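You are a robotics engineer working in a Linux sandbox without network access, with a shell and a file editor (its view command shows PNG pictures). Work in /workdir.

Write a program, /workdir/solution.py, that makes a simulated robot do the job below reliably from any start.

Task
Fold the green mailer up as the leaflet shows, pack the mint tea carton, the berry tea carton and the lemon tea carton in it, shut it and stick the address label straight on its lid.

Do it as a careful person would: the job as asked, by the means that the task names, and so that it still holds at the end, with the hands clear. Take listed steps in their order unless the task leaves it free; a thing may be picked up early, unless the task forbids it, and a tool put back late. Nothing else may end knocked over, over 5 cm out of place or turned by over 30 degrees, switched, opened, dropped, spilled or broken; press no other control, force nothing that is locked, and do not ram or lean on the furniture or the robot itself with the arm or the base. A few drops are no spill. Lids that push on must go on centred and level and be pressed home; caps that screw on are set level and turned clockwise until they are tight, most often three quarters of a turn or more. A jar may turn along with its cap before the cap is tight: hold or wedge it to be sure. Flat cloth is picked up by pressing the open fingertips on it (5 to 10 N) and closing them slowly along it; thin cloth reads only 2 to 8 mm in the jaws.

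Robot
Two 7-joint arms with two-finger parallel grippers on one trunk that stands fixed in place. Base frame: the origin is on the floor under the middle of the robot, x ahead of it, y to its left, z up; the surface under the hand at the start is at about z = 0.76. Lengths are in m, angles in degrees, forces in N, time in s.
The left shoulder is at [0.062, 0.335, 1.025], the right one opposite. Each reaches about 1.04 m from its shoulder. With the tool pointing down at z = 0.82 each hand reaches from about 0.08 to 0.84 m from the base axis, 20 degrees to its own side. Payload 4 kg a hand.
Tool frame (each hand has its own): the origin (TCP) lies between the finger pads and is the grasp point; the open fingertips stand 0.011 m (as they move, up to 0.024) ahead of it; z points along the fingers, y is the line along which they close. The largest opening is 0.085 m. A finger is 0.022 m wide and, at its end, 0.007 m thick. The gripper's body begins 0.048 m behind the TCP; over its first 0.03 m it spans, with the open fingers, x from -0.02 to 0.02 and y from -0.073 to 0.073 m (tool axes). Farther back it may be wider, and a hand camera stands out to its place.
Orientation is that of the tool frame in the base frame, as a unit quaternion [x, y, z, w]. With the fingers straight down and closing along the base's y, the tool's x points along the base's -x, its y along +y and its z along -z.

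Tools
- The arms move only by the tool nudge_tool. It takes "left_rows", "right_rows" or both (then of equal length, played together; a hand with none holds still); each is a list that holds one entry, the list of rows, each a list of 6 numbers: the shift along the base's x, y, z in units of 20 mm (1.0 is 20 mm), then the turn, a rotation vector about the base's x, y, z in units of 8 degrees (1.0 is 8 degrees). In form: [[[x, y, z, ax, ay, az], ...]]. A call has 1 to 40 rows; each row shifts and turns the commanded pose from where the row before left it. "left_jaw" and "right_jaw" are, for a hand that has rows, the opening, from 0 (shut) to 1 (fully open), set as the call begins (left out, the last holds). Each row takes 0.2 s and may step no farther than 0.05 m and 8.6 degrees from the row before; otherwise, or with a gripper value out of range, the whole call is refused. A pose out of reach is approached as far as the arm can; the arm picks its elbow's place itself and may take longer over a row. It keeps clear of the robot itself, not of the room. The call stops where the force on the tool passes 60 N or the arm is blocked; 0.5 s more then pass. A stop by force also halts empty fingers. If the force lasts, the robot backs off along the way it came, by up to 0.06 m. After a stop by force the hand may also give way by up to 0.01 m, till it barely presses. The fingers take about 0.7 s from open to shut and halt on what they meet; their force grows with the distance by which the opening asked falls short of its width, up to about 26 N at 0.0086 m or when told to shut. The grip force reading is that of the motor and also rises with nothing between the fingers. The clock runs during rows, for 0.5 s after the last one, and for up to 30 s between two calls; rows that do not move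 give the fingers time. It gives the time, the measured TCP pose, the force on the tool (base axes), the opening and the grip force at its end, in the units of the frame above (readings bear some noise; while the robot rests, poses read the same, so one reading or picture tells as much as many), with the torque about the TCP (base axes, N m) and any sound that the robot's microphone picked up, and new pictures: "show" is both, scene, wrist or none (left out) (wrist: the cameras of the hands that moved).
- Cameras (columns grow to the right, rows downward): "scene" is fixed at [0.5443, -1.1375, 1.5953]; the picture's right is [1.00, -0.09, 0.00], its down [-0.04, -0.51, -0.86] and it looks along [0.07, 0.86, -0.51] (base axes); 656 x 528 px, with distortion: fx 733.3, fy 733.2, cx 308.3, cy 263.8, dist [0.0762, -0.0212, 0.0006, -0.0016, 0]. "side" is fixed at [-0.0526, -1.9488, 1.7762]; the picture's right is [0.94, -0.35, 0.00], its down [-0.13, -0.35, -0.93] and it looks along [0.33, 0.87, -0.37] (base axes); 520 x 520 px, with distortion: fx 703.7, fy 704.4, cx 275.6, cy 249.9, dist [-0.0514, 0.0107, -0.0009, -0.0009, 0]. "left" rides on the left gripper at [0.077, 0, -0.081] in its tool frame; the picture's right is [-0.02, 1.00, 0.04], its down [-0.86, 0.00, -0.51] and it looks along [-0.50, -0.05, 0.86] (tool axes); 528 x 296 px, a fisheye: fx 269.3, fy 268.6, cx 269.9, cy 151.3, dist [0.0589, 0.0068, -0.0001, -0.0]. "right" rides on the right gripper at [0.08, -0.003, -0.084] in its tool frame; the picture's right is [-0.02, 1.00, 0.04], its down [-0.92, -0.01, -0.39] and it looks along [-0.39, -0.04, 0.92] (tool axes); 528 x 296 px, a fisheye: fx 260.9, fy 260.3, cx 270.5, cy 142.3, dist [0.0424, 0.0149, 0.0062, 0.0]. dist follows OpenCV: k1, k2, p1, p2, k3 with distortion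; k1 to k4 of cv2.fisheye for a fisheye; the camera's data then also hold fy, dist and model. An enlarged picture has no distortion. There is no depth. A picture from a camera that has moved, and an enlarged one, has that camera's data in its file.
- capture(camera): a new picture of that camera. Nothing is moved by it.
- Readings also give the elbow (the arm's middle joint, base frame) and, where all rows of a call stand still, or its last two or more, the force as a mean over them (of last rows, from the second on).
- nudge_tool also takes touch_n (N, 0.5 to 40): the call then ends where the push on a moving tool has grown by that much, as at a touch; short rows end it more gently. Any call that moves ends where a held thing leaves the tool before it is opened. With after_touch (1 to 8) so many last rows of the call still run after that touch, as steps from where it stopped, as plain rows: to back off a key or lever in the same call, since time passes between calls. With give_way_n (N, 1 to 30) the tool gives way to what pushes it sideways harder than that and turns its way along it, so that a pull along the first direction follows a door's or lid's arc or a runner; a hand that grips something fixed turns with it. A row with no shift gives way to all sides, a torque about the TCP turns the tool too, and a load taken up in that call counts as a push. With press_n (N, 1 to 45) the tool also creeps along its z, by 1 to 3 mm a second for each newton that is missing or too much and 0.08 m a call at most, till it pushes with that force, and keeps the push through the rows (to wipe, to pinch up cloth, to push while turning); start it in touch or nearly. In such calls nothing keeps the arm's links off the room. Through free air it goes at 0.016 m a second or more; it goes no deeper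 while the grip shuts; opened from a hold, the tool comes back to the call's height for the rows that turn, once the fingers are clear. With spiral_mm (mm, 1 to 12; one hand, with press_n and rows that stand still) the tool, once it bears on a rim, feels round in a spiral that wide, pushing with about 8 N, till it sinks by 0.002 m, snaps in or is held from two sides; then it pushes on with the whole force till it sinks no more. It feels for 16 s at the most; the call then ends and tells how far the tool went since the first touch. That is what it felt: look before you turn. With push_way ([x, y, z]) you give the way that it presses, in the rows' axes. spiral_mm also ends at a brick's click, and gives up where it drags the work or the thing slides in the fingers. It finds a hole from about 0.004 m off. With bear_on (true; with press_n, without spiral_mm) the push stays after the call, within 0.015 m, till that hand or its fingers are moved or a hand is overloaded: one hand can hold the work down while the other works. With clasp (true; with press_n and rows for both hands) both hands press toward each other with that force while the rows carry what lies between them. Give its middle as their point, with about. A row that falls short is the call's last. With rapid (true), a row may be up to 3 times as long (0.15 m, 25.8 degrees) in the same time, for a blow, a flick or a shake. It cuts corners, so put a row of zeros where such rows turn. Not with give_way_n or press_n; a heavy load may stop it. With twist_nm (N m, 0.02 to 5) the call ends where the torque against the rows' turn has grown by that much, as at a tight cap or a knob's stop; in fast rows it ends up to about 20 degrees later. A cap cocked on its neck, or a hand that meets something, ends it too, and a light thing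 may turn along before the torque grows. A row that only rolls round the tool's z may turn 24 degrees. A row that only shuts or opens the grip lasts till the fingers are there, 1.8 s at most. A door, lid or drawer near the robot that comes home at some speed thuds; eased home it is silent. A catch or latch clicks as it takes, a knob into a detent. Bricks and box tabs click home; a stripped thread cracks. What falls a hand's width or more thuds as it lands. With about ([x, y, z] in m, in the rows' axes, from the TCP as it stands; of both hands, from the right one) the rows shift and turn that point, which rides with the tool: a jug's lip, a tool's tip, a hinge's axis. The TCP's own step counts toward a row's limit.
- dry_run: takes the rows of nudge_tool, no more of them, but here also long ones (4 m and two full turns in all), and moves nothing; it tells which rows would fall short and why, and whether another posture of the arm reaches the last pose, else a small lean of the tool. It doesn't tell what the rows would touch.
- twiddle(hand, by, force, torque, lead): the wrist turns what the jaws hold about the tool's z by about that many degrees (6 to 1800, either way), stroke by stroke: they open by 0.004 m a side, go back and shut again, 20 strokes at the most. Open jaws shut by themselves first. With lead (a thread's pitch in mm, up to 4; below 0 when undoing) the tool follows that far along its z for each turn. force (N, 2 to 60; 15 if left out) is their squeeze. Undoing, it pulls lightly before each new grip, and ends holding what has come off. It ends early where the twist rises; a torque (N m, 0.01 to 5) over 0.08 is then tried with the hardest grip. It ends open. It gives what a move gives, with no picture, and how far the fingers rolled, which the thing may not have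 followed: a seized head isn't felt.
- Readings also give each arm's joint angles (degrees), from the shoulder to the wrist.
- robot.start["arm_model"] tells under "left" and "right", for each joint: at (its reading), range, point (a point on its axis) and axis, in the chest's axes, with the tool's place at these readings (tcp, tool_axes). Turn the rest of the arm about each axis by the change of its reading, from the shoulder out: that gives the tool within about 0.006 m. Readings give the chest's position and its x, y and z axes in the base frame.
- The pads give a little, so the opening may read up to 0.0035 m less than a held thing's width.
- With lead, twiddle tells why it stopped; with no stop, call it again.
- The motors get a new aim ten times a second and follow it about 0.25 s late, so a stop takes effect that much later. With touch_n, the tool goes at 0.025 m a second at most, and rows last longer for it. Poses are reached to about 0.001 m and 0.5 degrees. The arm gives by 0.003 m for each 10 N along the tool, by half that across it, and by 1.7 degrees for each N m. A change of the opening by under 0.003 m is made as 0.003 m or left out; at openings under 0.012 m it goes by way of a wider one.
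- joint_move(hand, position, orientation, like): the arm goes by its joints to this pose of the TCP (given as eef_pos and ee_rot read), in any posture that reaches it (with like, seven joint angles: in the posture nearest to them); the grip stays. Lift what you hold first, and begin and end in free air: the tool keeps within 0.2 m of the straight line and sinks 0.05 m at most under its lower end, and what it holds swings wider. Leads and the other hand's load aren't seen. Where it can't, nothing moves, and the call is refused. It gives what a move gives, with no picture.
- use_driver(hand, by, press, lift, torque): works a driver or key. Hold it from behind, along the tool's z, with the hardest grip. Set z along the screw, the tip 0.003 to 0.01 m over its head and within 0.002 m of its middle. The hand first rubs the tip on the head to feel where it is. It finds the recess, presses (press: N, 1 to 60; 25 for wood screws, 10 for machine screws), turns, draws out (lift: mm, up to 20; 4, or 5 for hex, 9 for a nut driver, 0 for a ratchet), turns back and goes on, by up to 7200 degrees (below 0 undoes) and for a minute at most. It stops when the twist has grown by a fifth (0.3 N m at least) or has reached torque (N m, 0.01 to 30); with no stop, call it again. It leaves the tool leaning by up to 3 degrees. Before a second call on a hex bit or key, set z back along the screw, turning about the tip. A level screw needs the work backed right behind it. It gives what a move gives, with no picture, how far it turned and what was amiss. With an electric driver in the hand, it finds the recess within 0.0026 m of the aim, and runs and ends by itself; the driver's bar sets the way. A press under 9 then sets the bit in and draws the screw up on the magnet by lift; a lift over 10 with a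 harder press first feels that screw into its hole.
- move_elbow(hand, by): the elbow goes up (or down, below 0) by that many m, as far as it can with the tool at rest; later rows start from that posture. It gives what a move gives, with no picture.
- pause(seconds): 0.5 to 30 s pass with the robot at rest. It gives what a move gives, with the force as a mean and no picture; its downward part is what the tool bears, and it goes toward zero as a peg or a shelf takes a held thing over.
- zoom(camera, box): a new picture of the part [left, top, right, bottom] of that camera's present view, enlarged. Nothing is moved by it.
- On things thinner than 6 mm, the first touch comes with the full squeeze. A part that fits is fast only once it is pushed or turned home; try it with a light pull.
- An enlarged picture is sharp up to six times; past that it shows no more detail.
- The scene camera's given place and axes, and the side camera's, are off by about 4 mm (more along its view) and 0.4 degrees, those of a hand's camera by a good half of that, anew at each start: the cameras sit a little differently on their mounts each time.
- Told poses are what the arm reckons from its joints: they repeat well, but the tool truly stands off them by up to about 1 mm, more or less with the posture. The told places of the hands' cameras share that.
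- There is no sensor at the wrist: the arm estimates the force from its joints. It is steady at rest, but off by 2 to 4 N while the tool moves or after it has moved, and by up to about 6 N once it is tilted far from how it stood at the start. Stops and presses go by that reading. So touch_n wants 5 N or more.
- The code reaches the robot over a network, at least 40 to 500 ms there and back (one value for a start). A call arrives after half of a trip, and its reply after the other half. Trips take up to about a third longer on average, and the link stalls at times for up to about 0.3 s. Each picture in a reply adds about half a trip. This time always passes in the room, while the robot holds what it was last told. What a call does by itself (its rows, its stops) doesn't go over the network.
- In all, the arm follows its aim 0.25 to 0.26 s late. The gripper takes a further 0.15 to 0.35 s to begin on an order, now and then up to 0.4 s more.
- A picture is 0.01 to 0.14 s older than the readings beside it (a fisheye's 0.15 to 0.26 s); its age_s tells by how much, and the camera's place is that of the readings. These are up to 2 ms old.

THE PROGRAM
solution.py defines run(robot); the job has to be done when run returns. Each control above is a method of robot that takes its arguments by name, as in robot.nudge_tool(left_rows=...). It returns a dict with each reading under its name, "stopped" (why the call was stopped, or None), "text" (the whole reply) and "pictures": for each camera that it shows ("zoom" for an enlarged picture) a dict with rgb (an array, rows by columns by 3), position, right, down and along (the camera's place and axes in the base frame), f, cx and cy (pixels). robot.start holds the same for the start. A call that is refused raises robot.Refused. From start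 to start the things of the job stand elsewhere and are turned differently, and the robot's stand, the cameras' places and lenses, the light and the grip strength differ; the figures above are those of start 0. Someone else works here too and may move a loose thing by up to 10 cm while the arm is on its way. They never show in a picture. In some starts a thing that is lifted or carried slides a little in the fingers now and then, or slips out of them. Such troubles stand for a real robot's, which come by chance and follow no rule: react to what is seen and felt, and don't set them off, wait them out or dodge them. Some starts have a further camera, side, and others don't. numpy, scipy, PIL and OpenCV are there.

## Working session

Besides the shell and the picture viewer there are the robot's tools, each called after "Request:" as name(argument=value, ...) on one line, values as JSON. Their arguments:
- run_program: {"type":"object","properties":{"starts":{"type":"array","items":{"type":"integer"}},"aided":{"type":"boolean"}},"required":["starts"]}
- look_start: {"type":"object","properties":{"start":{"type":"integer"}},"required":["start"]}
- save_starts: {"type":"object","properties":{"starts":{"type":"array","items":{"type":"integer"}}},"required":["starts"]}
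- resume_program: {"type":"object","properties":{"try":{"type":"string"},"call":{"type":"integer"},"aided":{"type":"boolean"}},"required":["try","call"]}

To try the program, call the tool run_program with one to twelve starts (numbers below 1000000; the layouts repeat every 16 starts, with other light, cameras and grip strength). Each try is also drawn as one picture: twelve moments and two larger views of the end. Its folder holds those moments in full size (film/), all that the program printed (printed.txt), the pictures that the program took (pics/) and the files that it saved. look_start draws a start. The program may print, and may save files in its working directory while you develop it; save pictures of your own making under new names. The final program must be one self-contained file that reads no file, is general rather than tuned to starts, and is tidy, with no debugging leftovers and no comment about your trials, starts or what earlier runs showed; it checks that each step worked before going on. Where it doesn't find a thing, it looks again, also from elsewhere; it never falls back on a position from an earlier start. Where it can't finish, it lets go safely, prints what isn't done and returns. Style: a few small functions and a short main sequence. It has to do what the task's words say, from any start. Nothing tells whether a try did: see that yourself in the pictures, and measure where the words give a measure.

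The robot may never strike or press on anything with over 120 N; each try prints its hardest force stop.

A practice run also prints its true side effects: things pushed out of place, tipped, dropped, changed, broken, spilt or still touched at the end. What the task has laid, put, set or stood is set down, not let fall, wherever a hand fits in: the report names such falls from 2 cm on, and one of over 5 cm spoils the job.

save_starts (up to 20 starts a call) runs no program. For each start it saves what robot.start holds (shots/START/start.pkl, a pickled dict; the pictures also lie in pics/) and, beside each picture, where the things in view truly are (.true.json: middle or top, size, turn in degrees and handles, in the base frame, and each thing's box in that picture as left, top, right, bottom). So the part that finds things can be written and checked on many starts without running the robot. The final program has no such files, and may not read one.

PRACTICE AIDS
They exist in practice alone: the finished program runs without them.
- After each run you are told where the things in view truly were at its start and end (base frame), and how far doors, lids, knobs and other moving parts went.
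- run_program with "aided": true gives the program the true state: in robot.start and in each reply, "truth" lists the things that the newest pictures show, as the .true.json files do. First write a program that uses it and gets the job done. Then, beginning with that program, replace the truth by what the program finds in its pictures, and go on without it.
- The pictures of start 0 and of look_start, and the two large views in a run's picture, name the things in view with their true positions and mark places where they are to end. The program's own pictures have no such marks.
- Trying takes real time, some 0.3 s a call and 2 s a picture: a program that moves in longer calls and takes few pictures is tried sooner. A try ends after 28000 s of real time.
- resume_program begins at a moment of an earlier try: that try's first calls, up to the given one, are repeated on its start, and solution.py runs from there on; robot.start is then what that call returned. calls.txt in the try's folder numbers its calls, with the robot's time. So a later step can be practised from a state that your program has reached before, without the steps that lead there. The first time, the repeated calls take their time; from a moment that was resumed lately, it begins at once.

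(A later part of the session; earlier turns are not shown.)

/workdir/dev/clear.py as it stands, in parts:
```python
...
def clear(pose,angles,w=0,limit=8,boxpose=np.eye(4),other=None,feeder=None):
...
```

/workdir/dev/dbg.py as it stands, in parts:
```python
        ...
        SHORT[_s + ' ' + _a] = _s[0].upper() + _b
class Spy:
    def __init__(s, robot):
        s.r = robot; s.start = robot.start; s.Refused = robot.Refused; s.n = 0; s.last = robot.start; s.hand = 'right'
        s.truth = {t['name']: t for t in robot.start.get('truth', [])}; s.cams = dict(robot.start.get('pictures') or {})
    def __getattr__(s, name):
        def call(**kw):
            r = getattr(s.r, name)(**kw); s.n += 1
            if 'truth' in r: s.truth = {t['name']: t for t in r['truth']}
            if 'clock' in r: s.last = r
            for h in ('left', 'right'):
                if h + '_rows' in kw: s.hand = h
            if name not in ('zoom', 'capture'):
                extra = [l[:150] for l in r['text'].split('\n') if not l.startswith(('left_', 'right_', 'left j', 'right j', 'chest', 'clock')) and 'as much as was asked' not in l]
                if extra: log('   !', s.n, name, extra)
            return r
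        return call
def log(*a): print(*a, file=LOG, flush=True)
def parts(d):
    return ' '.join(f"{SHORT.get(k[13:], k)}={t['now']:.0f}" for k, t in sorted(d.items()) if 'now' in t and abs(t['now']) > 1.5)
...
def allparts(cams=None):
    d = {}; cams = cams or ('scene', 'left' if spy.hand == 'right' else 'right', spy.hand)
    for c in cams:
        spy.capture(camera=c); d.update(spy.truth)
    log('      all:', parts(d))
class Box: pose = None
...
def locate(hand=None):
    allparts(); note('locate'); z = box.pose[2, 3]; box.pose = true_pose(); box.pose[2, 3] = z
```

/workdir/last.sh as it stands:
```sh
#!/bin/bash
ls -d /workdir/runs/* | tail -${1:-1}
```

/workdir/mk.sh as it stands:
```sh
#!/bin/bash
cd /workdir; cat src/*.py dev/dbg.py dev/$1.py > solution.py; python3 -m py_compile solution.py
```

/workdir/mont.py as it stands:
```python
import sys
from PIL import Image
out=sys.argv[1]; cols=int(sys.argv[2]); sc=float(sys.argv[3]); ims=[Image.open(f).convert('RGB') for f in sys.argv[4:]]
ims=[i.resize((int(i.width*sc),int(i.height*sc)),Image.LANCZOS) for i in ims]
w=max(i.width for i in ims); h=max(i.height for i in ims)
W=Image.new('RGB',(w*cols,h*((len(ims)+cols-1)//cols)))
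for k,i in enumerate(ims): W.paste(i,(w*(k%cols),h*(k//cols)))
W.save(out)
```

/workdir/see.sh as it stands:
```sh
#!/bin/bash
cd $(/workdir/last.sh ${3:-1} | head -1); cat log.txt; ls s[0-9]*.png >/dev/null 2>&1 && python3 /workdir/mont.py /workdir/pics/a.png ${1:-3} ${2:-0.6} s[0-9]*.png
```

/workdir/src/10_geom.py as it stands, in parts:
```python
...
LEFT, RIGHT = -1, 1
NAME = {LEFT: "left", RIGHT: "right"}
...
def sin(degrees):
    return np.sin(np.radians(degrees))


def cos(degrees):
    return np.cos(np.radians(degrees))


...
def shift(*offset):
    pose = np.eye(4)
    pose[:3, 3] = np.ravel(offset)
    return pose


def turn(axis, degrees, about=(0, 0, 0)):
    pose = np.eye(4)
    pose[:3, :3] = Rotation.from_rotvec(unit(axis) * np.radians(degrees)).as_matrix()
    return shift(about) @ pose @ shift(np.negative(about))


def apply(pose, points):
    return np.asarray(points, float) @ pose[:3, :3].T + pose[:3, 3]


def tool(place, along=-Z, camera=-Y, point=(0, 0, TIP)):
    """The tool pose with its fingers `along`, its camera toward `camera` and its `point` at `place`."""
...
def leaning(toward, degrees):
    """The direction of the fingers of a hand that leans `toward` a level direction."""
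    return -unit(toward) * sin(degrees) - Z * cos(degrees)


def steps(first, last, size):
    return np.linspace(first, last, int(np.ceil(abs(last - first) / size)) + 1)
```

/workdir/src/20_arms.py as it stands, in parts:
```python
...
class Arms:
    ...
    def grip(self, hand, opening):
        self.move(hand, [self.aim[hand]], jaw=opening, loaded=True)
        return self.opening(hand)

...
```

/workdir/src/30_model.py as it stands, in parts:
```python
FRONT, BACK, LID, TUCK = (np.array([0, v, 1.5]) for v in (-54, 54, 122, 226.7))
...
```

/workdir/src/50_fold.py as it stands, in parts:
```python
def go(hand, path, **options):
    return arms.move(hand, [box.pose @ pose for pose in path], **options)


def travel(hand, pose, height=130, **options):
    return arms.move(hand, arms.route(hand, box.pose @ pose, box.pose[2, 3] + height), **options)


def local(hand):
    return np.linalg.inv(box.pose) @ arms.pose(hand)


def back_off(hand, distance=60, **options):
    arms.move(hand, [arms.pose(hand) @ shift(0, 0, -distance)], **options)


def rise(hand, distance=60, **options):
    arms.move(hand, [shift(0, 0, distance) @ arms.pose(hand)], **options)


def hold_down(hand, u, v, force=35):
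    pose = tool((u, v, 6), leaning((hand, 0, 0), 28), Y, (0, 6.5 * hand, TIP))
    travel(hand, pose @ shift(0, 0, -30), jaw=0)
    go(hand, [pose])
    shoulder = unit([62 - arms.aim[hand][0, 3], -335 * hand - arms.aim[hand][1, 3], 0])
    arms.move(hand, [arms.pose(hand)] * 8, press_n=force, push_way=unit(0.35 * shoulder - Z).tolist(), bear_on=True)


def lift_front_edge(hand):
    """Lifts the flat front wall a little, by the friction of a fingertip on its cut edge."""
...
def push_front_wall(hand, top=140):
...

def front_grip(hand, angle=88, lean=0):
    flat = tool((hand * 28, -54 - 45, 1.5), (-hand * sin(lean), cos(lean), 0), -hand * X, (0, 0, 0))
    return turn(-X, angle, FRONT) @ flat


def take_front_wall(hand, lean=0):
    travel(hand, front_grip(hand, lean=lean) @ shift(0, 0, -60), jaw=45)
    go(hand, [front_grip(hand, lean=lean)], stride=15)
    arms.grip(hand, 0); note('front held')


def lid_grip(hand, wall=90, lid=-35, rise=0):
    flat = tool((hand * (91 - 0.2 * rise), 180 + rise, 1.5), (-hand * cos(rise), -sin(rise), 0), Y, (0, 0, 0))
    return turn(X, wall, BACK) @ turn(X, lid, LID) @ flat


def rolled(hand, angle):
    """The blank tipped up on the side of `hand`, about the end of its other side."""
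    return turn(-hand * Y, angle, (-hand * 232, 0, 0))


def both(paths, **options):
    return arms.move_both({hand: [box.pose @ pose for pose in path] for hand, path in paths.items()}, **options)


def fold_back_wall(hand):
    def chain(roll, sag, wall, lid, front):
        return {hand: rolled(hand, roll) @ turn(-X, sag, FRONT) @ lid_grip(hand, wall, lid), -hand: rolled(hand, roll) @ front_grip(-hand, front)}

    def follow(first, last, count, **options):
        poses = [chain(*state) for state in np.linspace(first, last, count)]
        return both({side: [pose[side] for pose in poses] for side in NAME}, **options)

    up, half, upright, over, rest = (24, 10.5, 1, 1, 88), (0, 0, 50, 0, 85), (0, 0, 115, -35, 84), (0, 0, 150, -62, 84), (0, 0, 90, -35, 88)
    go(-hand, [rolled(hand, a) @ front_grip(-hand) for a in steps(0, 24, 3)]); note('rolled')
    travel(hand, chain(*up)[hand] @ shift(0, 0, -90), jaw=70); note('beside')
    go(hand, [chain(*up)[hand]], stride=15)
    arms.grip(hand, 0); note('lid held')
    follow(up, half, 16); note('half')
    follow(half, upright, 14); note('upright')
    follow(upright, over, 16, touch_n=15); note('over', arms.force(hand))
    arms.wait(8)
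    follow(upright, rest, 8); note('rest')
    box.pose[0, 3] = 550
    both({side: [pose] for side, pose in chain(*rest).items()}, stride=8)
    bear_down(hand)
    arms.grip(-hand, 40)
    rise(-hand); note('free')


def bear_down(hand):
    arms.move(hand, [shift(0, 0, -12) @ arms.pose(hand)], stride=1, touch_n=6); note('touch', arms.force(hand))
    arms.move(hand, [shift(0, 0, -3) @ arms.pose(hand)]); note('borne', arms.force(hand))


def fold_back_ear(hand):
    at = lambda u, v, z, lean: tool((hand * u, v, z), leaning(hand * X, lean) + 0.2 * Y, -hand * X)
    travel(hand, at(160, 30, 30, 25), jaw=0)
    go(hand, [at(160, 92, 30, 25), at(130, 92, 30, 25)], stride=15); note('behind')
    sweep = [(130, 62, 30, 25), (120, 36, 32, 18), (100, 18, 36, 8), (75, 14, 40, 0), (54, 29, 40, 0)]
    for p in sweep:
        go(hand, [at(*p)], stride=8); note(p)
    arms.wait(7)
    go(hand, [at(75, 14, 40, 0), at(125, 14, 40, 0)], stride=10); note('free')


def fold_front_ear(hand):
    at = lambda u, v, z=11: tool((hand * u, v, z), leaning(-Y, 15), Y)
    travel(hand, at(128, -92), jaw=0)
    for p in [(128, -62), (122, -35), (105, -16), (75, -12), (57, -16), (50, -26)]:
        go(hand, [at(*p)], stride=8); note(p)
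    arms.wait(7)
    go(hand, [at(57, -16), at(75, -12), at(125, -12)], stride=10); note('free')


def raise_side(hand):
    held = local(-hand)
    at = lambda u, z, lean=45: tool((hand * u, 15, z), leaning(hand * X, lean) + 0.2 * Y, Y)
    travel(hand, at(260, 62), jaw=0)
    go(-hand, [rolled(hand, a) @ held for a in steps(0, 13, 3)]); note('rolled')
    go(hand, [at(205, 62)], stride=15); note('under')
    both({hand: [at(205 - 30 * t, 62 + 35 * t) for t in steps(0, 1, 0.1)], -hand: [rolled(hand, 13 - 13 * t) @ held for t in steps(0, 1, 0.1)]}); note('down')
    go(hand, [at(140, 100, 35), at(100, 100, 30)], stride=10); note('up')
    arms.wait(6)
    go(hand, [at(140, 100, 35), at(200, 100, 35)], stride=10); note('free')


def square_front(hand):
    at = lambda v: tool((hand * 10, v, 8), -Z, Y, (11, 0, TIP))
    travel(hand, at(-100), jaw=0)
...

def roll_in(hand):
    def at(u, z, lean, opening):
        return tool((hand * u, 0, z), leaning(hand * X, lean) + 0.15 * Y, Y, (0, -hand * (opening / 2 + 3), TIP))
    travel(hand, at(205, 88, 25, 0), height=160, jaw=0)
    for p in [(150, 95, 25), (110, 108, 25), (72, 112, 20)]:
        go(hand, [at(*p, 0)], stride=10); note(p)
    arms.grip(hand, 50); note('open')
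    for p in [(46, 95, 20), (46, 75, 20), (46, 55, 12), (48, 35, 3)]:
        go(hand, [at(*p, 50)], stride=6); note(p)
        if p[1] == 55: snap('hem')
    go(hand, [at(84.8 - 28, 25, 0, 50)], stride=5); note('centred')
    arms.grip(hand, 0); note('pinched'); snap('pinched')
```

```bash
cd /workdir
python3 - <<'E'
s=open('src/50_fold.py').read()
i=s.index('def front_grip'); j=s.index('def lid_grip')
s=s[:i]+'''def front_grip(hand, angle=88, lean=0):
    flat = tool((hand * 38, -54 - 50, 1.5), (-hand * sin(lean), cos(lean), 0), -hand * X, (0, 0, 0))
    return turn(-X, angle, FRONT) @ flat


def take(hand, grip, opening=45, distance=60):
    travel(hand, grip @ shift(0, 0, -distance), height=170, jaw=opening)
    go(hand, [grip], stride=15)
    arms.grip(hand, 0); note('taken')


def let_go(hand, distance=60):
    arms.grip(hand, 45)
    back_off(hand, distance)


'''+s[j:]
s=s.replace('def rolled(hand, angle):','def rolled(hand, angle, reach=232):').replace('(-hand * 232, 0, 0))','(-hand * reach, 0, 0))')
s=s.replace("(0, 0, 50, 0, 85)","(0, 0, 62, -20, 92)").replace("    follow(up, half, 16); note('half')","    bent = (17, 4, 35, -20, 100)\n    follow(up, bent, 8); note('bent')\n    follow(bent, half, 12); note('half')")
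s=s.replace("""    arms.grip(-hand, 40)
    rise(-hand); note('free')
""","    let_go(-hand)\n")
s=s.replace("; note('touch', arms.force(hand))","")
i=s.index('def fold_front_ear'); j=s.index('def roll_in')
s=s[:i]+'''def fold_front_ear(hand):
    at = lambda u, v: tool((hand * u, v, 38), leaning(hand * X, 10), Y)
    travel(hand, at(122, -90), jaw=0)
    go(hand, [at(*p) for p in [(122, -62), (118, -38), (102, -20), (75, -16), (57, -20), (50, -27)]], stride=8); note('ear')
    arms.wait(7)
    go(hand, [at(57, -20), at(75, -16), at(125, -16)], stride=10); note('free')


def raise_side(hand, reach):
    held = local(-hand)
    hinge = (hand * 88.2, 0, 1.5)
    at = lambda a, v=-34: tool(apply(turn(-hand * Y, a, hinge), (hand * 136, v, -13)), leaning(-Y, 40), hand * X)
    tip = np.degrees(80 / (reach + 140))
    travel(hand, at(35, -95), jaw=0)
    go(-hand, [rolled(hand, a, reach) @ held for a in steps(0, tip, 3)]); note('rolled')
    go(hand, [at(35)], stride=15); note('under')
    go(-hand, [rolled(hand, a, reach) @ held for a in steps(tip, 0, 2)]); note('down')
    go(hand, [at(a) for a in steps(35, 94, 8)]); note('up')
    arms.wait(6)
    go(hand, [at(a) for a in steps(94, 40, 12)] + [at(40, -95)]); note('free')


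'''+s[j:]
s=s.replace("""    for p in sweep:
        go(hand, [at(*p)], stride=8); note(p)
""","    go(hand, [at(*p) for p in sweep], stride=8); note('ear')\n").replace("; note('behind')","")
s+='''

def fold_ears():
    fold_back_ear(RIGHT)
    take(RIGHT, lid_grip(RIGHT, rise=25), distance=90)
    bear_down(RIGHT)
    let_go(LEFT, 90)
    fold_back_ear(LEFT)
    take(LEFT, front_grip(LEFT, lean=35))
    let_go(RIGHT, 90); locate()
    fold_front_ear(RIGHT)
    take(RIGHT, front_grip(RIGHT, lean=35))
    let_go(LEFT)
    fold_front_ear(LEFT)


def raise_sides():
    raise_side(LEFT, 232)
    take(LEFT, front_grip(LEFT, lean=35))
    let_go(RIGHT)
    raise_side(RIGHT, 90)
'''
open('src/50_fold.py','w').write(s)
E
cat > dev/fake.py <<'E'
"""offline run of the fold code with a kinematic fake robot; prints clearances along all paths"""
exec(open('/workdir/dev/clear.py').read()); exec(open('/workdir/src/50_fold.py').read())
class Box: pass
box=Box(); box.pose=shift(550,0,760)@turn(Z,-90); A={}; LIM=6; IGN=[]
class Fake(Arms):
    def __init__(s): s.aim={h:tool((400,-250*h,1050),camera=-X) for h in NAME}; s.w={h:0 for h in NAME}
    def pose(s,h): return s.aim[h]
    def force(s,h): return np.zeros(3)
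    def opening(s,h): return s.w[h]
    def wait(s,t): pass
    def move_both(s,paths,stride=30,jaw=None,**o):
        import inspect
        who=[f.function+':'+str(f.lineno) for f in inspect.stack()[1:6] if f.function not in('move','go','both','grip','<module>')][:2]
        for h,p in paths.items():
            if jaw is not None: s.w[h]=jaw
            last=None; I=np.linalg.inv(box.pose); worst={}
            for q in p:
                n=int(np.linalg.norm(q[:3,3]-s.aim[h][:3,3])/12)+1
                for t in np.arange(1,n+1)/n:
                    P=q.copy(); P[:3,3]=s.aim[h][:3,3]*(1-t)+q[:3,3]*t
                    r=clear(I@P,A,s.w[h],LIM,other=(I@s.aim[-h],s.w[-h]),feeder=240 if h>0 else None)
                    d=np.linalg.norm(apply(P,(0,0,-309))-[62,-335*h,1025])
                    if not 265<d<715: r+=f', reach:{min(d-245,735-d):.0f}(d{d:.0f})'
                    for e in filter(None,r.split(', ')):
                        k,v=e.split(':'); x=float(v.split('(')[0])
                        if x<worst.get(k,(99,))[0]: worst[k]=(x,v+str(apply(I@P,(0,0,24))))
                s.aim[h]=q
            if worst: print(NAME[h][0],*who,{k:v[1] for k,v in worst.items()})
arms=Fake()
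def note(*a): pass
snap=locate=allparts=note
E
sed -i 's/for op,q in gripper(other\[1\]).items(): rec(.OTHER.,cKDTree(apply(other\[0\],q)).query(W,distance_upper_bound=40)\[0\].min()-15,part+.\/.+op)/key=other[0].tobytes()\n            if key not in _c: _c[key]=cKDTree(apply(other[0],np.vstack(list(gripper(other[1]).values()))[::3]))\n            rec("OTHER",_c[key].query(W[::3],distance_upper_bound=40)[0].min()-15,part)/' dev/clear.py
cat > /tmp/t.py <<'E'
exec(open('/workdir/dev/fake.py').read())
A.update({'front':84,'back':90,'lid':-35})
arms.aim[LEFT]=box.pose@lid_grip(LEFT); arms.aim[RIGHT]=box.pose@front_grip(RIGHT)@shift(0,0,-60)
def after(name,f):
    g=globals()[name]
    def w(hand,*a): g(hand,*a); A.update(f(hand))
    globals()[name]=w
after('fold_back_ear',lambda h:{('back ear',h):90}); after('fold_front_ear',lambda h:{('front ear',h):90,'back':72,'lid':-25}); after('raise_side',lambda h:{('outer',h):53})
fold_ears(); raise_sides()
take(RIGHT, lid_grip(RIGHT,72,-25,25), 80, 90); A.update(back=90,lid=-35); arms.aim[RIGHT]=box.pose@lid_grip(RIGHT,rise=25)
let_go(LEFT); roll_in(LEFT)
E
time python3 /tmp/t.py
```

```text
r fold_back_ear:125 w:6 {'R wing': '1(knuckle)[128.  53.  30.]', 'R back ear': '-17(pad)[128.  53.  30.]'}
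r take:67 fold_ears:168 {'lid': '-18(pad)[ 64.  96. 129.]', 'R wing': '-17(pad)[ 64.  96. 129.]'}
r bear_down:116 fold_ears:169 {'lid': '-18(pad)[ 64.  96. 123.]', 'R wing': '-22(knuckle)[ 64.  96. 117.]'}
r bear_down:117 fold_ears:169 {'lid': '-10(finger)[ 64.  96. 114.]', 'R wing': '-24(knuckle)[ 64.  96. 114.]'}
l let_go:71 fold_ears:170 {'L wing': '3(palm)[-67.  87. 117.]'}
l fold_back_ear:125 w:6 {'L wing': '1(knuckle)[-128.   53.   30.]', 'L back ear': '-17(pad)[-128.   53.   30.]'}
l take:67 fold_ears:172 {'front': '-33(pad)[-24. -55.  32.]'}
r let_go:71 fold_ears:173 {'R wing': '0(palm)[ 64.  96. 114.]'}
r travel:8 fold_front_ear:132 {'R wing': '6(pad)[141.  85. 138.]'}
r fold_front_ear:133 w:6 {'R front ear': '-22(pad)[119. -46.  38.]'}
r travel:8 take:65 {'R front ear': '6(finger)[125. -16.  49.]'}
r take:66 fold_ears:175 {'OTHER': '-5(camera)[ 24. -55.  32.]'}
r take:67 fold_ears:175 {'front': '-33(pad)[ 24. -55.  32.]', 'OTHER': '-5(camera)[ 24. -55.  32.]'}
l let_go:71 fold_ears:176 {'OTHER': '-5(camera)[-24. -55.  32.]'}
l back_off:16 let_go:72 {'OTHER': '3(camera)[-30. -55.  40.]'}
l fold_front_ear:133 w:6 {'L front ear': '-22(pad)[-119.  -46.   38.]'}
r raise_side:144 w:6 {'front': '-33(pad)[ 24. -55.  32.]'}
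r raise_side:146 w:6 {'front': '-33(pad)[ 25. -55.  38.]'}
l raise_side:147 w:6 {'front': '3(pad)[-99. -34.  50.]', 'L front ear': '2(pad)[-99. -34.  50.]'}
l raise_side:149 w:6 {'front': '3(pad)[-99. -34.  50.]', 'L front ear': '2(pad)[-99. -34.  50.]'}
l take:66 raise_sides:182 {'OTHER': '-5(camera)[-24. -55.  32.]'}
l take:67 raise_sides:182 {'front': '-33(pad)[-24. -55.  32.]', 'OTHER': '-5(camera)[-24. -55.  32.]'}
r let_go:71 raise_sides:183 {'OTHER': '-5(camera)[ 24. -55.  32.]'}
r back_off:16 let_go:72 {'OTHER': '3(camera)[ 30. -55.  40.]'}
l raise_side:144 w:6 {'front': '-33(pad)[-24. -55.  32.]', 'L front ear': '-6(link)[-36. -55.  50.]', 'L inner': '-13(smallbox)[-32. -55.  44.]'}
l raise_side:146 w:6 {'front': '-34(pad)[-31. -55.  43.]', 'L front ear': '-6(link)[-39. -55.  52.]', 'L inner': '-13(body)[-39. -55.  52.]'}
r raise_side:147 w:6 {'front': '3(pad)[ 99. -34.  50.]', 'R front ear': '2(pad)[ 99. -34.  50.]'}
r raise_side:149 w:6 {'front': '3(pad)[ 99. -34.  50.]', 'R front ear': '2(pad)[ 99. -34.  50.]'}
r travel:8 take:65 {'reach': '-8(d743)[146. 151. 163.]'}
r take:66 {'reach': '-4(d739)[136. 147. 144.]'}
r take:67 {'lid': '-18(pad)[ 64. 125. 119.]', 'R wing': '-17(pad)[ 64. 125. 119.]'}
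l roll_in:157 {'L inner': '-29(pad)[-153.   -0.   94.]'}
l roll_in:157 {'L inner': '1(finger)[-143.   -0.   97.]'}
l roll_in:160 {'L outer': '1(finger)[-76.  -0.  34.]'}
l roll_in:162 {'L outer': '-34(pad)[-85.  -0.  25.]', 'L top': '5(knuckle)[-85.  -0.  25.]', 'L inner': '-20(knuckle)[-85.  -0.  25.]'}
l roll_in:163 {'L front ear': '-6(pad)[-85.  -0.  25.]', 'L back ear': '-7(pad)[-85.  -0.  25.]'}
real	0m7.999s
user	0m7.971s
sys	0m0.098s
```

```bash
cd /workdir && python3 - <<'E'
s=open('src/50_fold.py').read()
s=s.replace("leaning(-Y, 40), hand * X)","leaning(-Y, 30), hand * X)").replace("at(35, -95)","at(35, -80)").replace("at(40, -95)","at(40, -80)")
s=s.replace("front_grip(LEFT, lean=35)","front_grip(LEFT, 78, 38)").replace("front_grip(RIGHT, lean=35)","front_grip(RIGHT, 78, 38)").replace("(hand * 38, -54 - 50","(hand * 40, -54 - 52")
s=s.replace("box.pose[0, 3] = 550","box.pose[0, 3] = 535")
s=s.replace("at = lambda u, v: tool((hand * u, v, 38), leaning(hand * X, 10), Y)","at = lambda u, v: turn(X, 12, FRONT) @ tool((hand * u, v, 38), leaning(hand * X, 10), Y)")
s+='''

def roll_in_sides():
    box.pose = shift(515, 0, box.pose[2, 3]) @ turn(Z, -95)
    rise(RIGHT, 120)
    go(LEFT, [front_grip(LEFT, 78, 38)], stride=8)
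    allparts(); b, l = ALL['green mailer back wall']['now'], ALL['green mailer lid']['now']
    take(RIGHT, lid_grip(RIGHT, b, l, 20), 80, 90)
    both({RIGHT: [lid_grip(RIGHT, *s, 20) for s in np.linspace((b, l), (90, -35), 8)], LEFT: [front_grip(LEFT, a, 38) for a in np.linspace(78, 91, 8)]}); note('square')
    bear_down(RIGHT)
    let_go(LEFT); locate()
    roll_in(LEFT)
'''
open('src/50_fold.py','w').write(s)
s=open('dev/dbg.py').read()
s=s.replace("    log('      all:', parts(d))","    ALL.update(d); log('      all:', parts(d))\nALL = {}")
s=s.replace("s.Refused = robot.Refused; s.n = 0;","s.Refused = robot.Refused; s.n = N0;").replace("class Spy:","N0 = 0\nclass Spy:")
open('dev/dbg.py','w').write(s)
E
cat > dev/x1.py <<'E'
def main():
    hold_down(LEFT, 0, 35)
    lift_front_edge(RIGHT)
    push_front_wall(RIGHT)
    rise(LEFT, 150); go(LEFT, [shift(-280, -50, 120) @ local(LEFT)]); locate()
    take(RIGHT, front_grip(RIGHT))
    fold_back_wall(LEFT); locate()
    fold_ears()
    raise_sides()
    roll_in_sides()
    arms.grip(LEFT, 40); note('open'); allparts()
E
./mk.sh x1
```

```text
(no output)
```

Request:
run_program(starts=[4], aided=true)

```text
start 4: the program ran to its end; ended at 373 s after 137 calls; force stops 0; side effects: parcel lid is still touched; parcel right dust is still touched; parcel left dust is still touched; picture: runs/021_start4/film.png
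truly, at the start (base frame, m): green mailer middle [0.508, -0.015, 0.769], turned -87.0 degrees; mint tea carton middle [0.686, 0.309, 0.784], turned -83.0 degrees; green mailer inside top [0.512, -0.014, 0.77], turned -87.0 degrees; berry tea carton middle [0.533, 0.317, 0.784], turned 121.0 degrees; lemon tea carton middle [0.619, 0.327, 0.784], turned 86.0 degrees; address label middle [0.482, -0.356, 0.843], turned -75.0 degrees; green mailer right front ear middle [0.427, -0.127, 0.769], turned to -0.0 degrees (shut 90.0, open 0.0); green mailer right outer wall middle [0.514, -0.137, 0.769], turned to -0.0 degrees (shut 90.0, open 0.0); green mailer right wall top middle [0.516, -0.174, 0.769], turned to 0.0 degrees (shut 90.0, open 0.0); green mailer left inner wall middle [0.499, 0.182, 0.769], turned to 0.0 degrees (shut 90.0, open 0.0); green mailer front wall middle [0.421, -0.019, 0.769], turned to 0.0 degrees (shut 90.0, open 0.0); green mailer right inner wall middle [0.517, -0.211, 0.769], turned to 0.0 degrees (shut 90.0, open 0.0); green mailer left wall top middle [0.501, 0.145, 0.769], turned to 0.0 degrees (shut 90.0, open 0.0); tea carton board middle [0.606, 0.322, 0.771], turned 88.0 degrees; green mailer right back ear middle [0.6, -0.119, 0.769], turned to 0.0 degrees (shut 90.0, open 0.0); green mailer left outer wall middle [0.503, 0.108, 0.769], turned to -0.0 degrees (shut 90.0, open 0.0)
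truly, at the end (base frame, m): green mailer middle [0.509, 0.039, 0.783], turned -104.0 degrees; mint tea carton middle [0.686, 0.309, 0.784], turned -83.0 degrees; green mailer inside top [0.513, 0.038, 0.784], turned -104.0 degrees; berry tea carton middle [0.533, 0.317, 0.784], turned 121.0 degrees; lemon tea carton middle [0.619, 0.327, 0.784], turned 86.0 degrees; address label middle [0.482, -0.356, 0.843], turned -75.0 degrees; green mailer right lid wing middle [0.597, -0.096, 0.873], turned to -5.4 degrees (shut 90.0, open 0.0); green mailer left back ear middle [0.577, 0.109, 0.827], turned to 82.9 degrees (shut 90.0, open 0.0); green mailer left outer wall middle [0.539, 0.158, 0.792], turned to -0.4 degrees (shut 90.0, open 0.0); green mailer left wall top middle [0.548, 0.194, 0.795], turned to 0.9 degrees (shut 90.0, open 0.0); green mailer left front ear middle [0.48, 0.156, 0.826], turned to -2.4 degrees (shut 90.0, open 0.0); green mailer lid middle [0.62, 0.003, 0.882], turned to -6.9 degrees (shut 90.0, open 0.0); green mailer back wall middle [0.576, 0.02, 0.81], turned to 64.5 degrees (shut 90.0, open 0.0); green mailer right back ear middle [0.536, -0.053, 0.814], turned to 102.1 degrees (shut 90.0, open 0.0); green mailer left inner wall middle [0.557, 0.229, 0.798], turned to 0.8 degrees (shut 90.0, open 0.0); green mailer left lid wing middle [0.619, 0.083, 0.902], turned to 85.7 degrees (shut 90.0, open 0.0)
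truly, parts that move: green mailer right front ear turns from 90 (shut) to 0 (open) degrees: -0 at the start, -15.8 to -0 on the way, -1.7 at the end; green mailer right outer wall turns from 90 (shut) to 0 (open) degrees: -0 at the start, -0.1 to 4.5 on the way, -0.1 at the end; green mailer right wall top turns from 90 (shut) to 0 (open) degrees: 0 at the start, 0 to 2.5 on the way, 0.9 at the end; green mailer left inner wall turns from 90 (shut) to 0 (open) degrees: 0 at the start, 0 to 0.9 on the way, 0.8 at the end; green mailer front wall turns from 90 (shut) to 0 (open) degrees: 0 at the start, 0 to 142.2 on the way, 84.4 at the end; green mailer right inner wall turns from 90 (shut) to 0 (open) degrees: 0 at the start, 0 to 2.1 on the way, 1 at the end; green mailer left wall top turns from 90 (shut) to 0 (open) degrees: 0 at the start, 0 to 1.1 on the way, 0.9 at the end; green mailer right back ear turns from 90 (shut) to 0 (open) degrees: 0 at the start, -1 to 172 on the way, 102.1 at the end
```

```bash
cd /workdir && ./see.sh 3 0.7 | tail -n +9
```

```text
#19 66s locate l F(-0,-1,-2) e(-1,-0,-1) w0.0 box(-4,-2,2,0,t0) F=84 Lfe=-3 Rfe=-3
#22 74s taken r F(-1,-1,-1) e(0,1,0) w2.9 box(0,0,2,0,t0) F=88 Lfe=-3 Rfe=-3
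#23 77s rolled r F(-4,1,-2) e(-0,0,1) w2.9 box(17,-1,87,0,t26) F=78 Lfe=-3 Rfe=-4 Ri=2 Ro=4 Rt=2
#24 81s beside l F(0,-2,-2) e(0,1,-0) w70.5 box(17,-1,87,0,t26) F=78 Lfe=-3 Rfe=-4 Ri=2 Ro=4 Rt=2
#26 85s lid held l F(0,-2,-3) e(-0,-1,0) w2.9 box(17,-1,87,0,t26) F=78 Lfe=-3 Rfe=-5 Ro=4 Rt=2
#27 88s bent r F(-0,-2,-2) e(-0,-3,-1) w2.9 box(13,-5,76,0,t19) B=2 F=109 Rfe=-4
#28 91s half r F(3,-9,1) e(1,-4,1) w3.2 box(1,-6,7,1,t6) B=42 F=99 lid=-5 Rfe=-4
#29 95s upright r F(4,-6,2) e(1,2,0) w2.9 box(1,3,2,-1,t0) B=120 F=84 Lfe=-3 lid=-39 Rfe=-4
#30 99s over [0.  0.9 0.3] r F(0,-2,-0) e(0,0,0) w3.2 box(-0,-1,2,1,t0) B=138 F=84 Lbe=-6 Lfe=-3 lid=-48 Rfe=-4
#32 111s rest r F(1,-2,2) e(1,0,0) w2.9 box(0,0,2,0,t0) B=91 F=88 lid=-37 Rfe=-4
#35 116s borne [0.1 1.3 1.2] l F(-1,0,1) e(-0,-0,3) w2.9 box(1,-2,2,0,t0) B=88 F=89 lid=-34 Rfe=-4
      all: B=88 F=84 lid=-34 Rfe=-4
#40 119s locate r F(-1,0,-1) e(-1,0,0) w44.9 box(2,-2,2,0,t0) B=88 F=84 lid=-34 Rfe=-4
#43 131s ear r F(-1,-1,2) e(0,-1,1) w0.0 box(-6,-25,2,-3,t0) B=71 F=84 Lw=2 lid=-16 Rbe=172 Rfe=-4 Rw=10
#45 141s free r F(-0,-0,0) e(-0,0,-0) w0.0 box(-5,-25,2,-3,t0) Lw=2 lid=-16 Rbe=102 Rfe=-4 Rw=10
#48 149s taken r F(-3,5,1) e(-1,0,0) w3.2 box(-5,-26,3,-2,t1) B=69 Lfe=-3 lid=-15 Rbe=102
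#50 153s borne [6.  3.5 3.6] r F(-3,6,4) e(0,-0,3) w3.2 box(-4,-26,3,-2,t1) B=69 lid=-14 Rbe=102
#55 167s ear l F(3,-5,3) e(4,-4,3) w0.0 box(-8,-37,15,-5,t10) B=58 F=84 Lbe=159 Lfe=-3 Lw=136 Lo=2 lid=8 Rbe=102 Rw=-5
#57 177s free l F(1,-1,-0) e(1,0,-0) w0.0 box(-1,-38,3,0,t0) Lbe=99 Lfe=-3 Lw=86 lid=-4 Rbe=102
#60 190s taken l F(-2,0,1) e(-1,0,1) w35.2 box(2,-35,2,0,t0) B=62 F=116 Lbe=99 Lfe=-3 lid=-7 Rbe=102
      all: B=62 F=116 Lbe=99 Lfe=-3 Lw=86 Rbe=102 Rfe=-4
#65 193s locate r F(-4,3,-2) e(0,-0,-1) w44.9 box(3,-35,2,0,t0) B=62 F=116 Lbe=99 Lfe=-3 Lw=86 Rbe=102 Rfe=-4
#67 205s ear r F(-1,1,-1) e(0,0,-0) w0.0 box(-5,5,2,7,t0) B=63 F=116 Lbe=99 Lfe=-3 Rbe=102
#69 216s free r F(-2,1,-0) e(0,-0,-0) w0.0 box(-4,6,2,7,t0) B=63 F=115 Lbe=99 Lfe=-3 Rbe=102
#72 225s taken r F(-2,2,-1) e(-0,-0,1) w0.0 box(-4,5,2,6,t0) B=63 F=115 Lbe=99 Lfe=-3 Lw=85 Rbe=102
#76 240s ear l F(-1,2,-1) e(1,-1,-1) w0.0 box(-9,40,2,-6,t0) B=63 F=84 Lbe=99 Lfe=-2 Rbe=102
#78 251s free l F(3,-1,-1) e(-1,-0,0) w0.0 box(-10,41,2,-6,t0) F=84 Lbe=99 Lfe=-2 Rbe=102
#80 258s rolled r F(-3,2,-2) e(-0,0,-0) w0.0 box(-10,41,2,-6,t0) F=84 Lfe=-2 Rbe=102
#81 260s under l F(1,-1,1) e(-0,0,-1) w0.0 box(-10,41,2,-6,t0) F=84 Lbe=99 Lfe=-2 Rbe=102
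#82 262s down r F(-4,2,-1) e(-0,0,0) w0.0 box(-10,41,2,-6,t0) F=84 Lbe=99 Lfe=-2 Rbe=102
#83 265s up l F(-0,0,-1) e(0,0,-0) w0.0 box(-10,41,2,-6,t0) F=84 Lbe=99 Lfe=-2 Rbe=102
#85 274s free l F(1,-1,0) e(-0,1,1) w0.0 box(-10,41,2,-6,t0) F=84 Lfe=-2 Rbe=102
#88 286s taken l F(-1,-2,-1) e(0,-0,0) w0.0 box(-10,41,2,-6,t0) B=63 F=84 Lbe=99 Lfe=-2 Rbe=102
#92 298s rolled l F(1,-1,-2) e(-1,0,0) w0.0 box(-10,41,2,-6,t0) F=84 Lbe=99 Lfe=-2 Rbe=102
#93 300s under r F(-1,-0,-1) e(-0,-1,0) w0.0 box(-10,41,2,-6,t0) F=84 Lbe=99 Lfe=-2 Rbe=102
#94 303s down l F(1,-0,-1) e(-0,-0,0) w0.0 box(-10,41,2,-6,t0) B=63 F=84 Lbe=99 Lfe=-2 Rbe=102
#95 306s up r F(-2,1,-1) e(-0,-1,0) w0.0 box(-30,45,2,-13,t0) B=64 F=84 Lfe=-2 Rbe=102 Rfe=-2 Rw=2
#97 315s free r F(-2,0,0) e(0,-0,-0) w0.0 box(-30,45,2,-13,t0) B=64 F=84 Lbe=99 Lfe=-2 Rbe=102 Rfe=-2
      all: B=64 F=84 Lbe=99 Lfe=-2 Rbe=102 Rfe=-2
#105 331s taken r F(-6,4,-2) e(0,1,-0) w3.2 box(-25,10,29,-8,t17) B=61 F=92 Lfe=-2 Lo=2 lid=-14 Rbe=102 Rfe=-2 Rw=-8
#106 334s square r F(-6,5,-2) e(-0,0,0) w3.6 box(-28,13,25,-14,t16) B=88 F=106 Lbe=99 Lfe=-2 lid=-16 Rbe=102 Rfe=-2 Rw=-14
#108 338s borne [ 5.2  3.4 -0.4] r F(-4,5,-0) e(-0,-1,1) w3.6 box(-32,11,21,-12,t20) B=93 F=105 Lbe=99 Lfe=-2 lid=-16 Rbe=102 Rfe=-2 Rw=-10
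      all: B=88 F=94 Lbe=99 Lfe=-2 lid=-7 Rbe=102 Rfe=-2 Rw=-13
#113 341s locate l F(1,-1,-2) e(2,3,2) w45.6 box(-41,6,30,-15,t26) B=88 F=94 Lbe=99 Lfe=-2 lid=-7 Rbe=102 Rfe=-2 Rw=-13
#115 349s (150, 95, 25) l F(-1,-1,-1) e(0,-1,-0) w0.0 box(5,-14,19,5,t8) Lbe=99 Lfe=-2 Lw=85 lid=-7 Rbe=102 Rw=-6
#116 350s (110, 108, 25) l F(-0,-1,-1) e(-1,-0,0) w0.0 box(5,-14,19,5,t8) Lbe=99 Lfe=-2 Lw=85 lid=-7 Rbe=102 Rw=-6
#117 352s (72, 112, 20) l F(1,-0,-0) e(1,0,-1) w0.0 box(5,-14,19,5,t8) B=68 Lbe=99 Lfe=-2 Lw=85 lid=-7 Rbe=102 Rw=-6
#118 354s open l F(1,1,-1) e(0,0,-0) w50.1 box(5,-15,19,5,t8) B=68 Lbe=99 Lfe=-2 Lw=85 lid=-7 Rbe=102 Rw=-6
#119 356s (46, 95, 20) l F(1,1,1) e(-0,0,-1) w50.1 box(6,-15,19,5,t8) B=68 Lbe=99 Lfe=-2 Lw=85 lid=-7 Rbe=102 Rw=-6
#120 358s (46, 75, 20) l F(1,-1,1) e(0,0,0) w50.1 box(6,-15,19,5,t8) B=68 F=84 Lbe=99 Lfe=-2 Lw=85 lid=-7 Rbe=102 Rw=-6
#121 359s (46, 55, 12) l F(-0,-0,-0) e(1,-1,0) w50.1 box(6,-15,19,6,t8) B=68 F=84 Lbe=99 Lfe=-2 Lw=85 lid=-7 Rbe=102 Rw=-6
      all: B=68 F=84 Lbe=99 Lfe=-2 Lw=85 lid=-7 Rbe=102 Rw=-6
#126 363s (48, 35, 3) l F(0,1,-0) e(-0,0,-1) w50.1 box(6,-15,19,6,t8) B=68 F=84 Lbe=99 Lfe=-2 Lw=88 lid=-7 Rbe=102 Rw=-5
#127 365s centred l F(1,2,0) e(-0,-0,0) w50.1 box(6,-15,18,6,t7) B=66 Lbe=99 Lfe=-2 Lw=86 lid=-7 Rbe=102 Rw=-5
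#128 366s pinched l F(2,1,0) e(1,0,0) w2.9 box(5,-15,16,5,t5) B=64 Lbe=83 Lfe=-2 Lw=90 lid=-7 Rbe=102 Rw=-6
      all: B=64 Lbe=83 Lfe=-2 Lw=90 lid=-7 Rbe=102 Rw=-6
#133 370s open l F(1,1,-1) e(-0,0,0) w40.0 box(6,-15,16,6,t5) B=64 Lbe=83 Lfe=-2 Lw=86 lid=-7 Rbe=102 Rw=-6
      all: B=64 Lbe=83 Lfe=-2 Lw=86 lid=-7 Rbe=102 Rw=-5
```

```bash
cd /workdir && ls && wc -l src/* dev/*
```

```text
__pycache__
dev
last.sh
mk.sh
mont.py
pics
runs
see.sh
shots
show_true.py
solution.py
src
start0
   56 src/10_geom.py
   92 src/20_arms.py
   41 src/30_model.py
  196 src/50_fold.py
   67 dev/base.py
   34 dev/cam.py
   50 dev/clear.py
   83 dev/dbg.py
   25 dev/e1.py
   33 dev/e2.py
   35 dev/e3.py
   18 dev/e4.py
   31 dev/fake.py
   23 dev/lay.py
   11 dev/x1.py
  795 total
```

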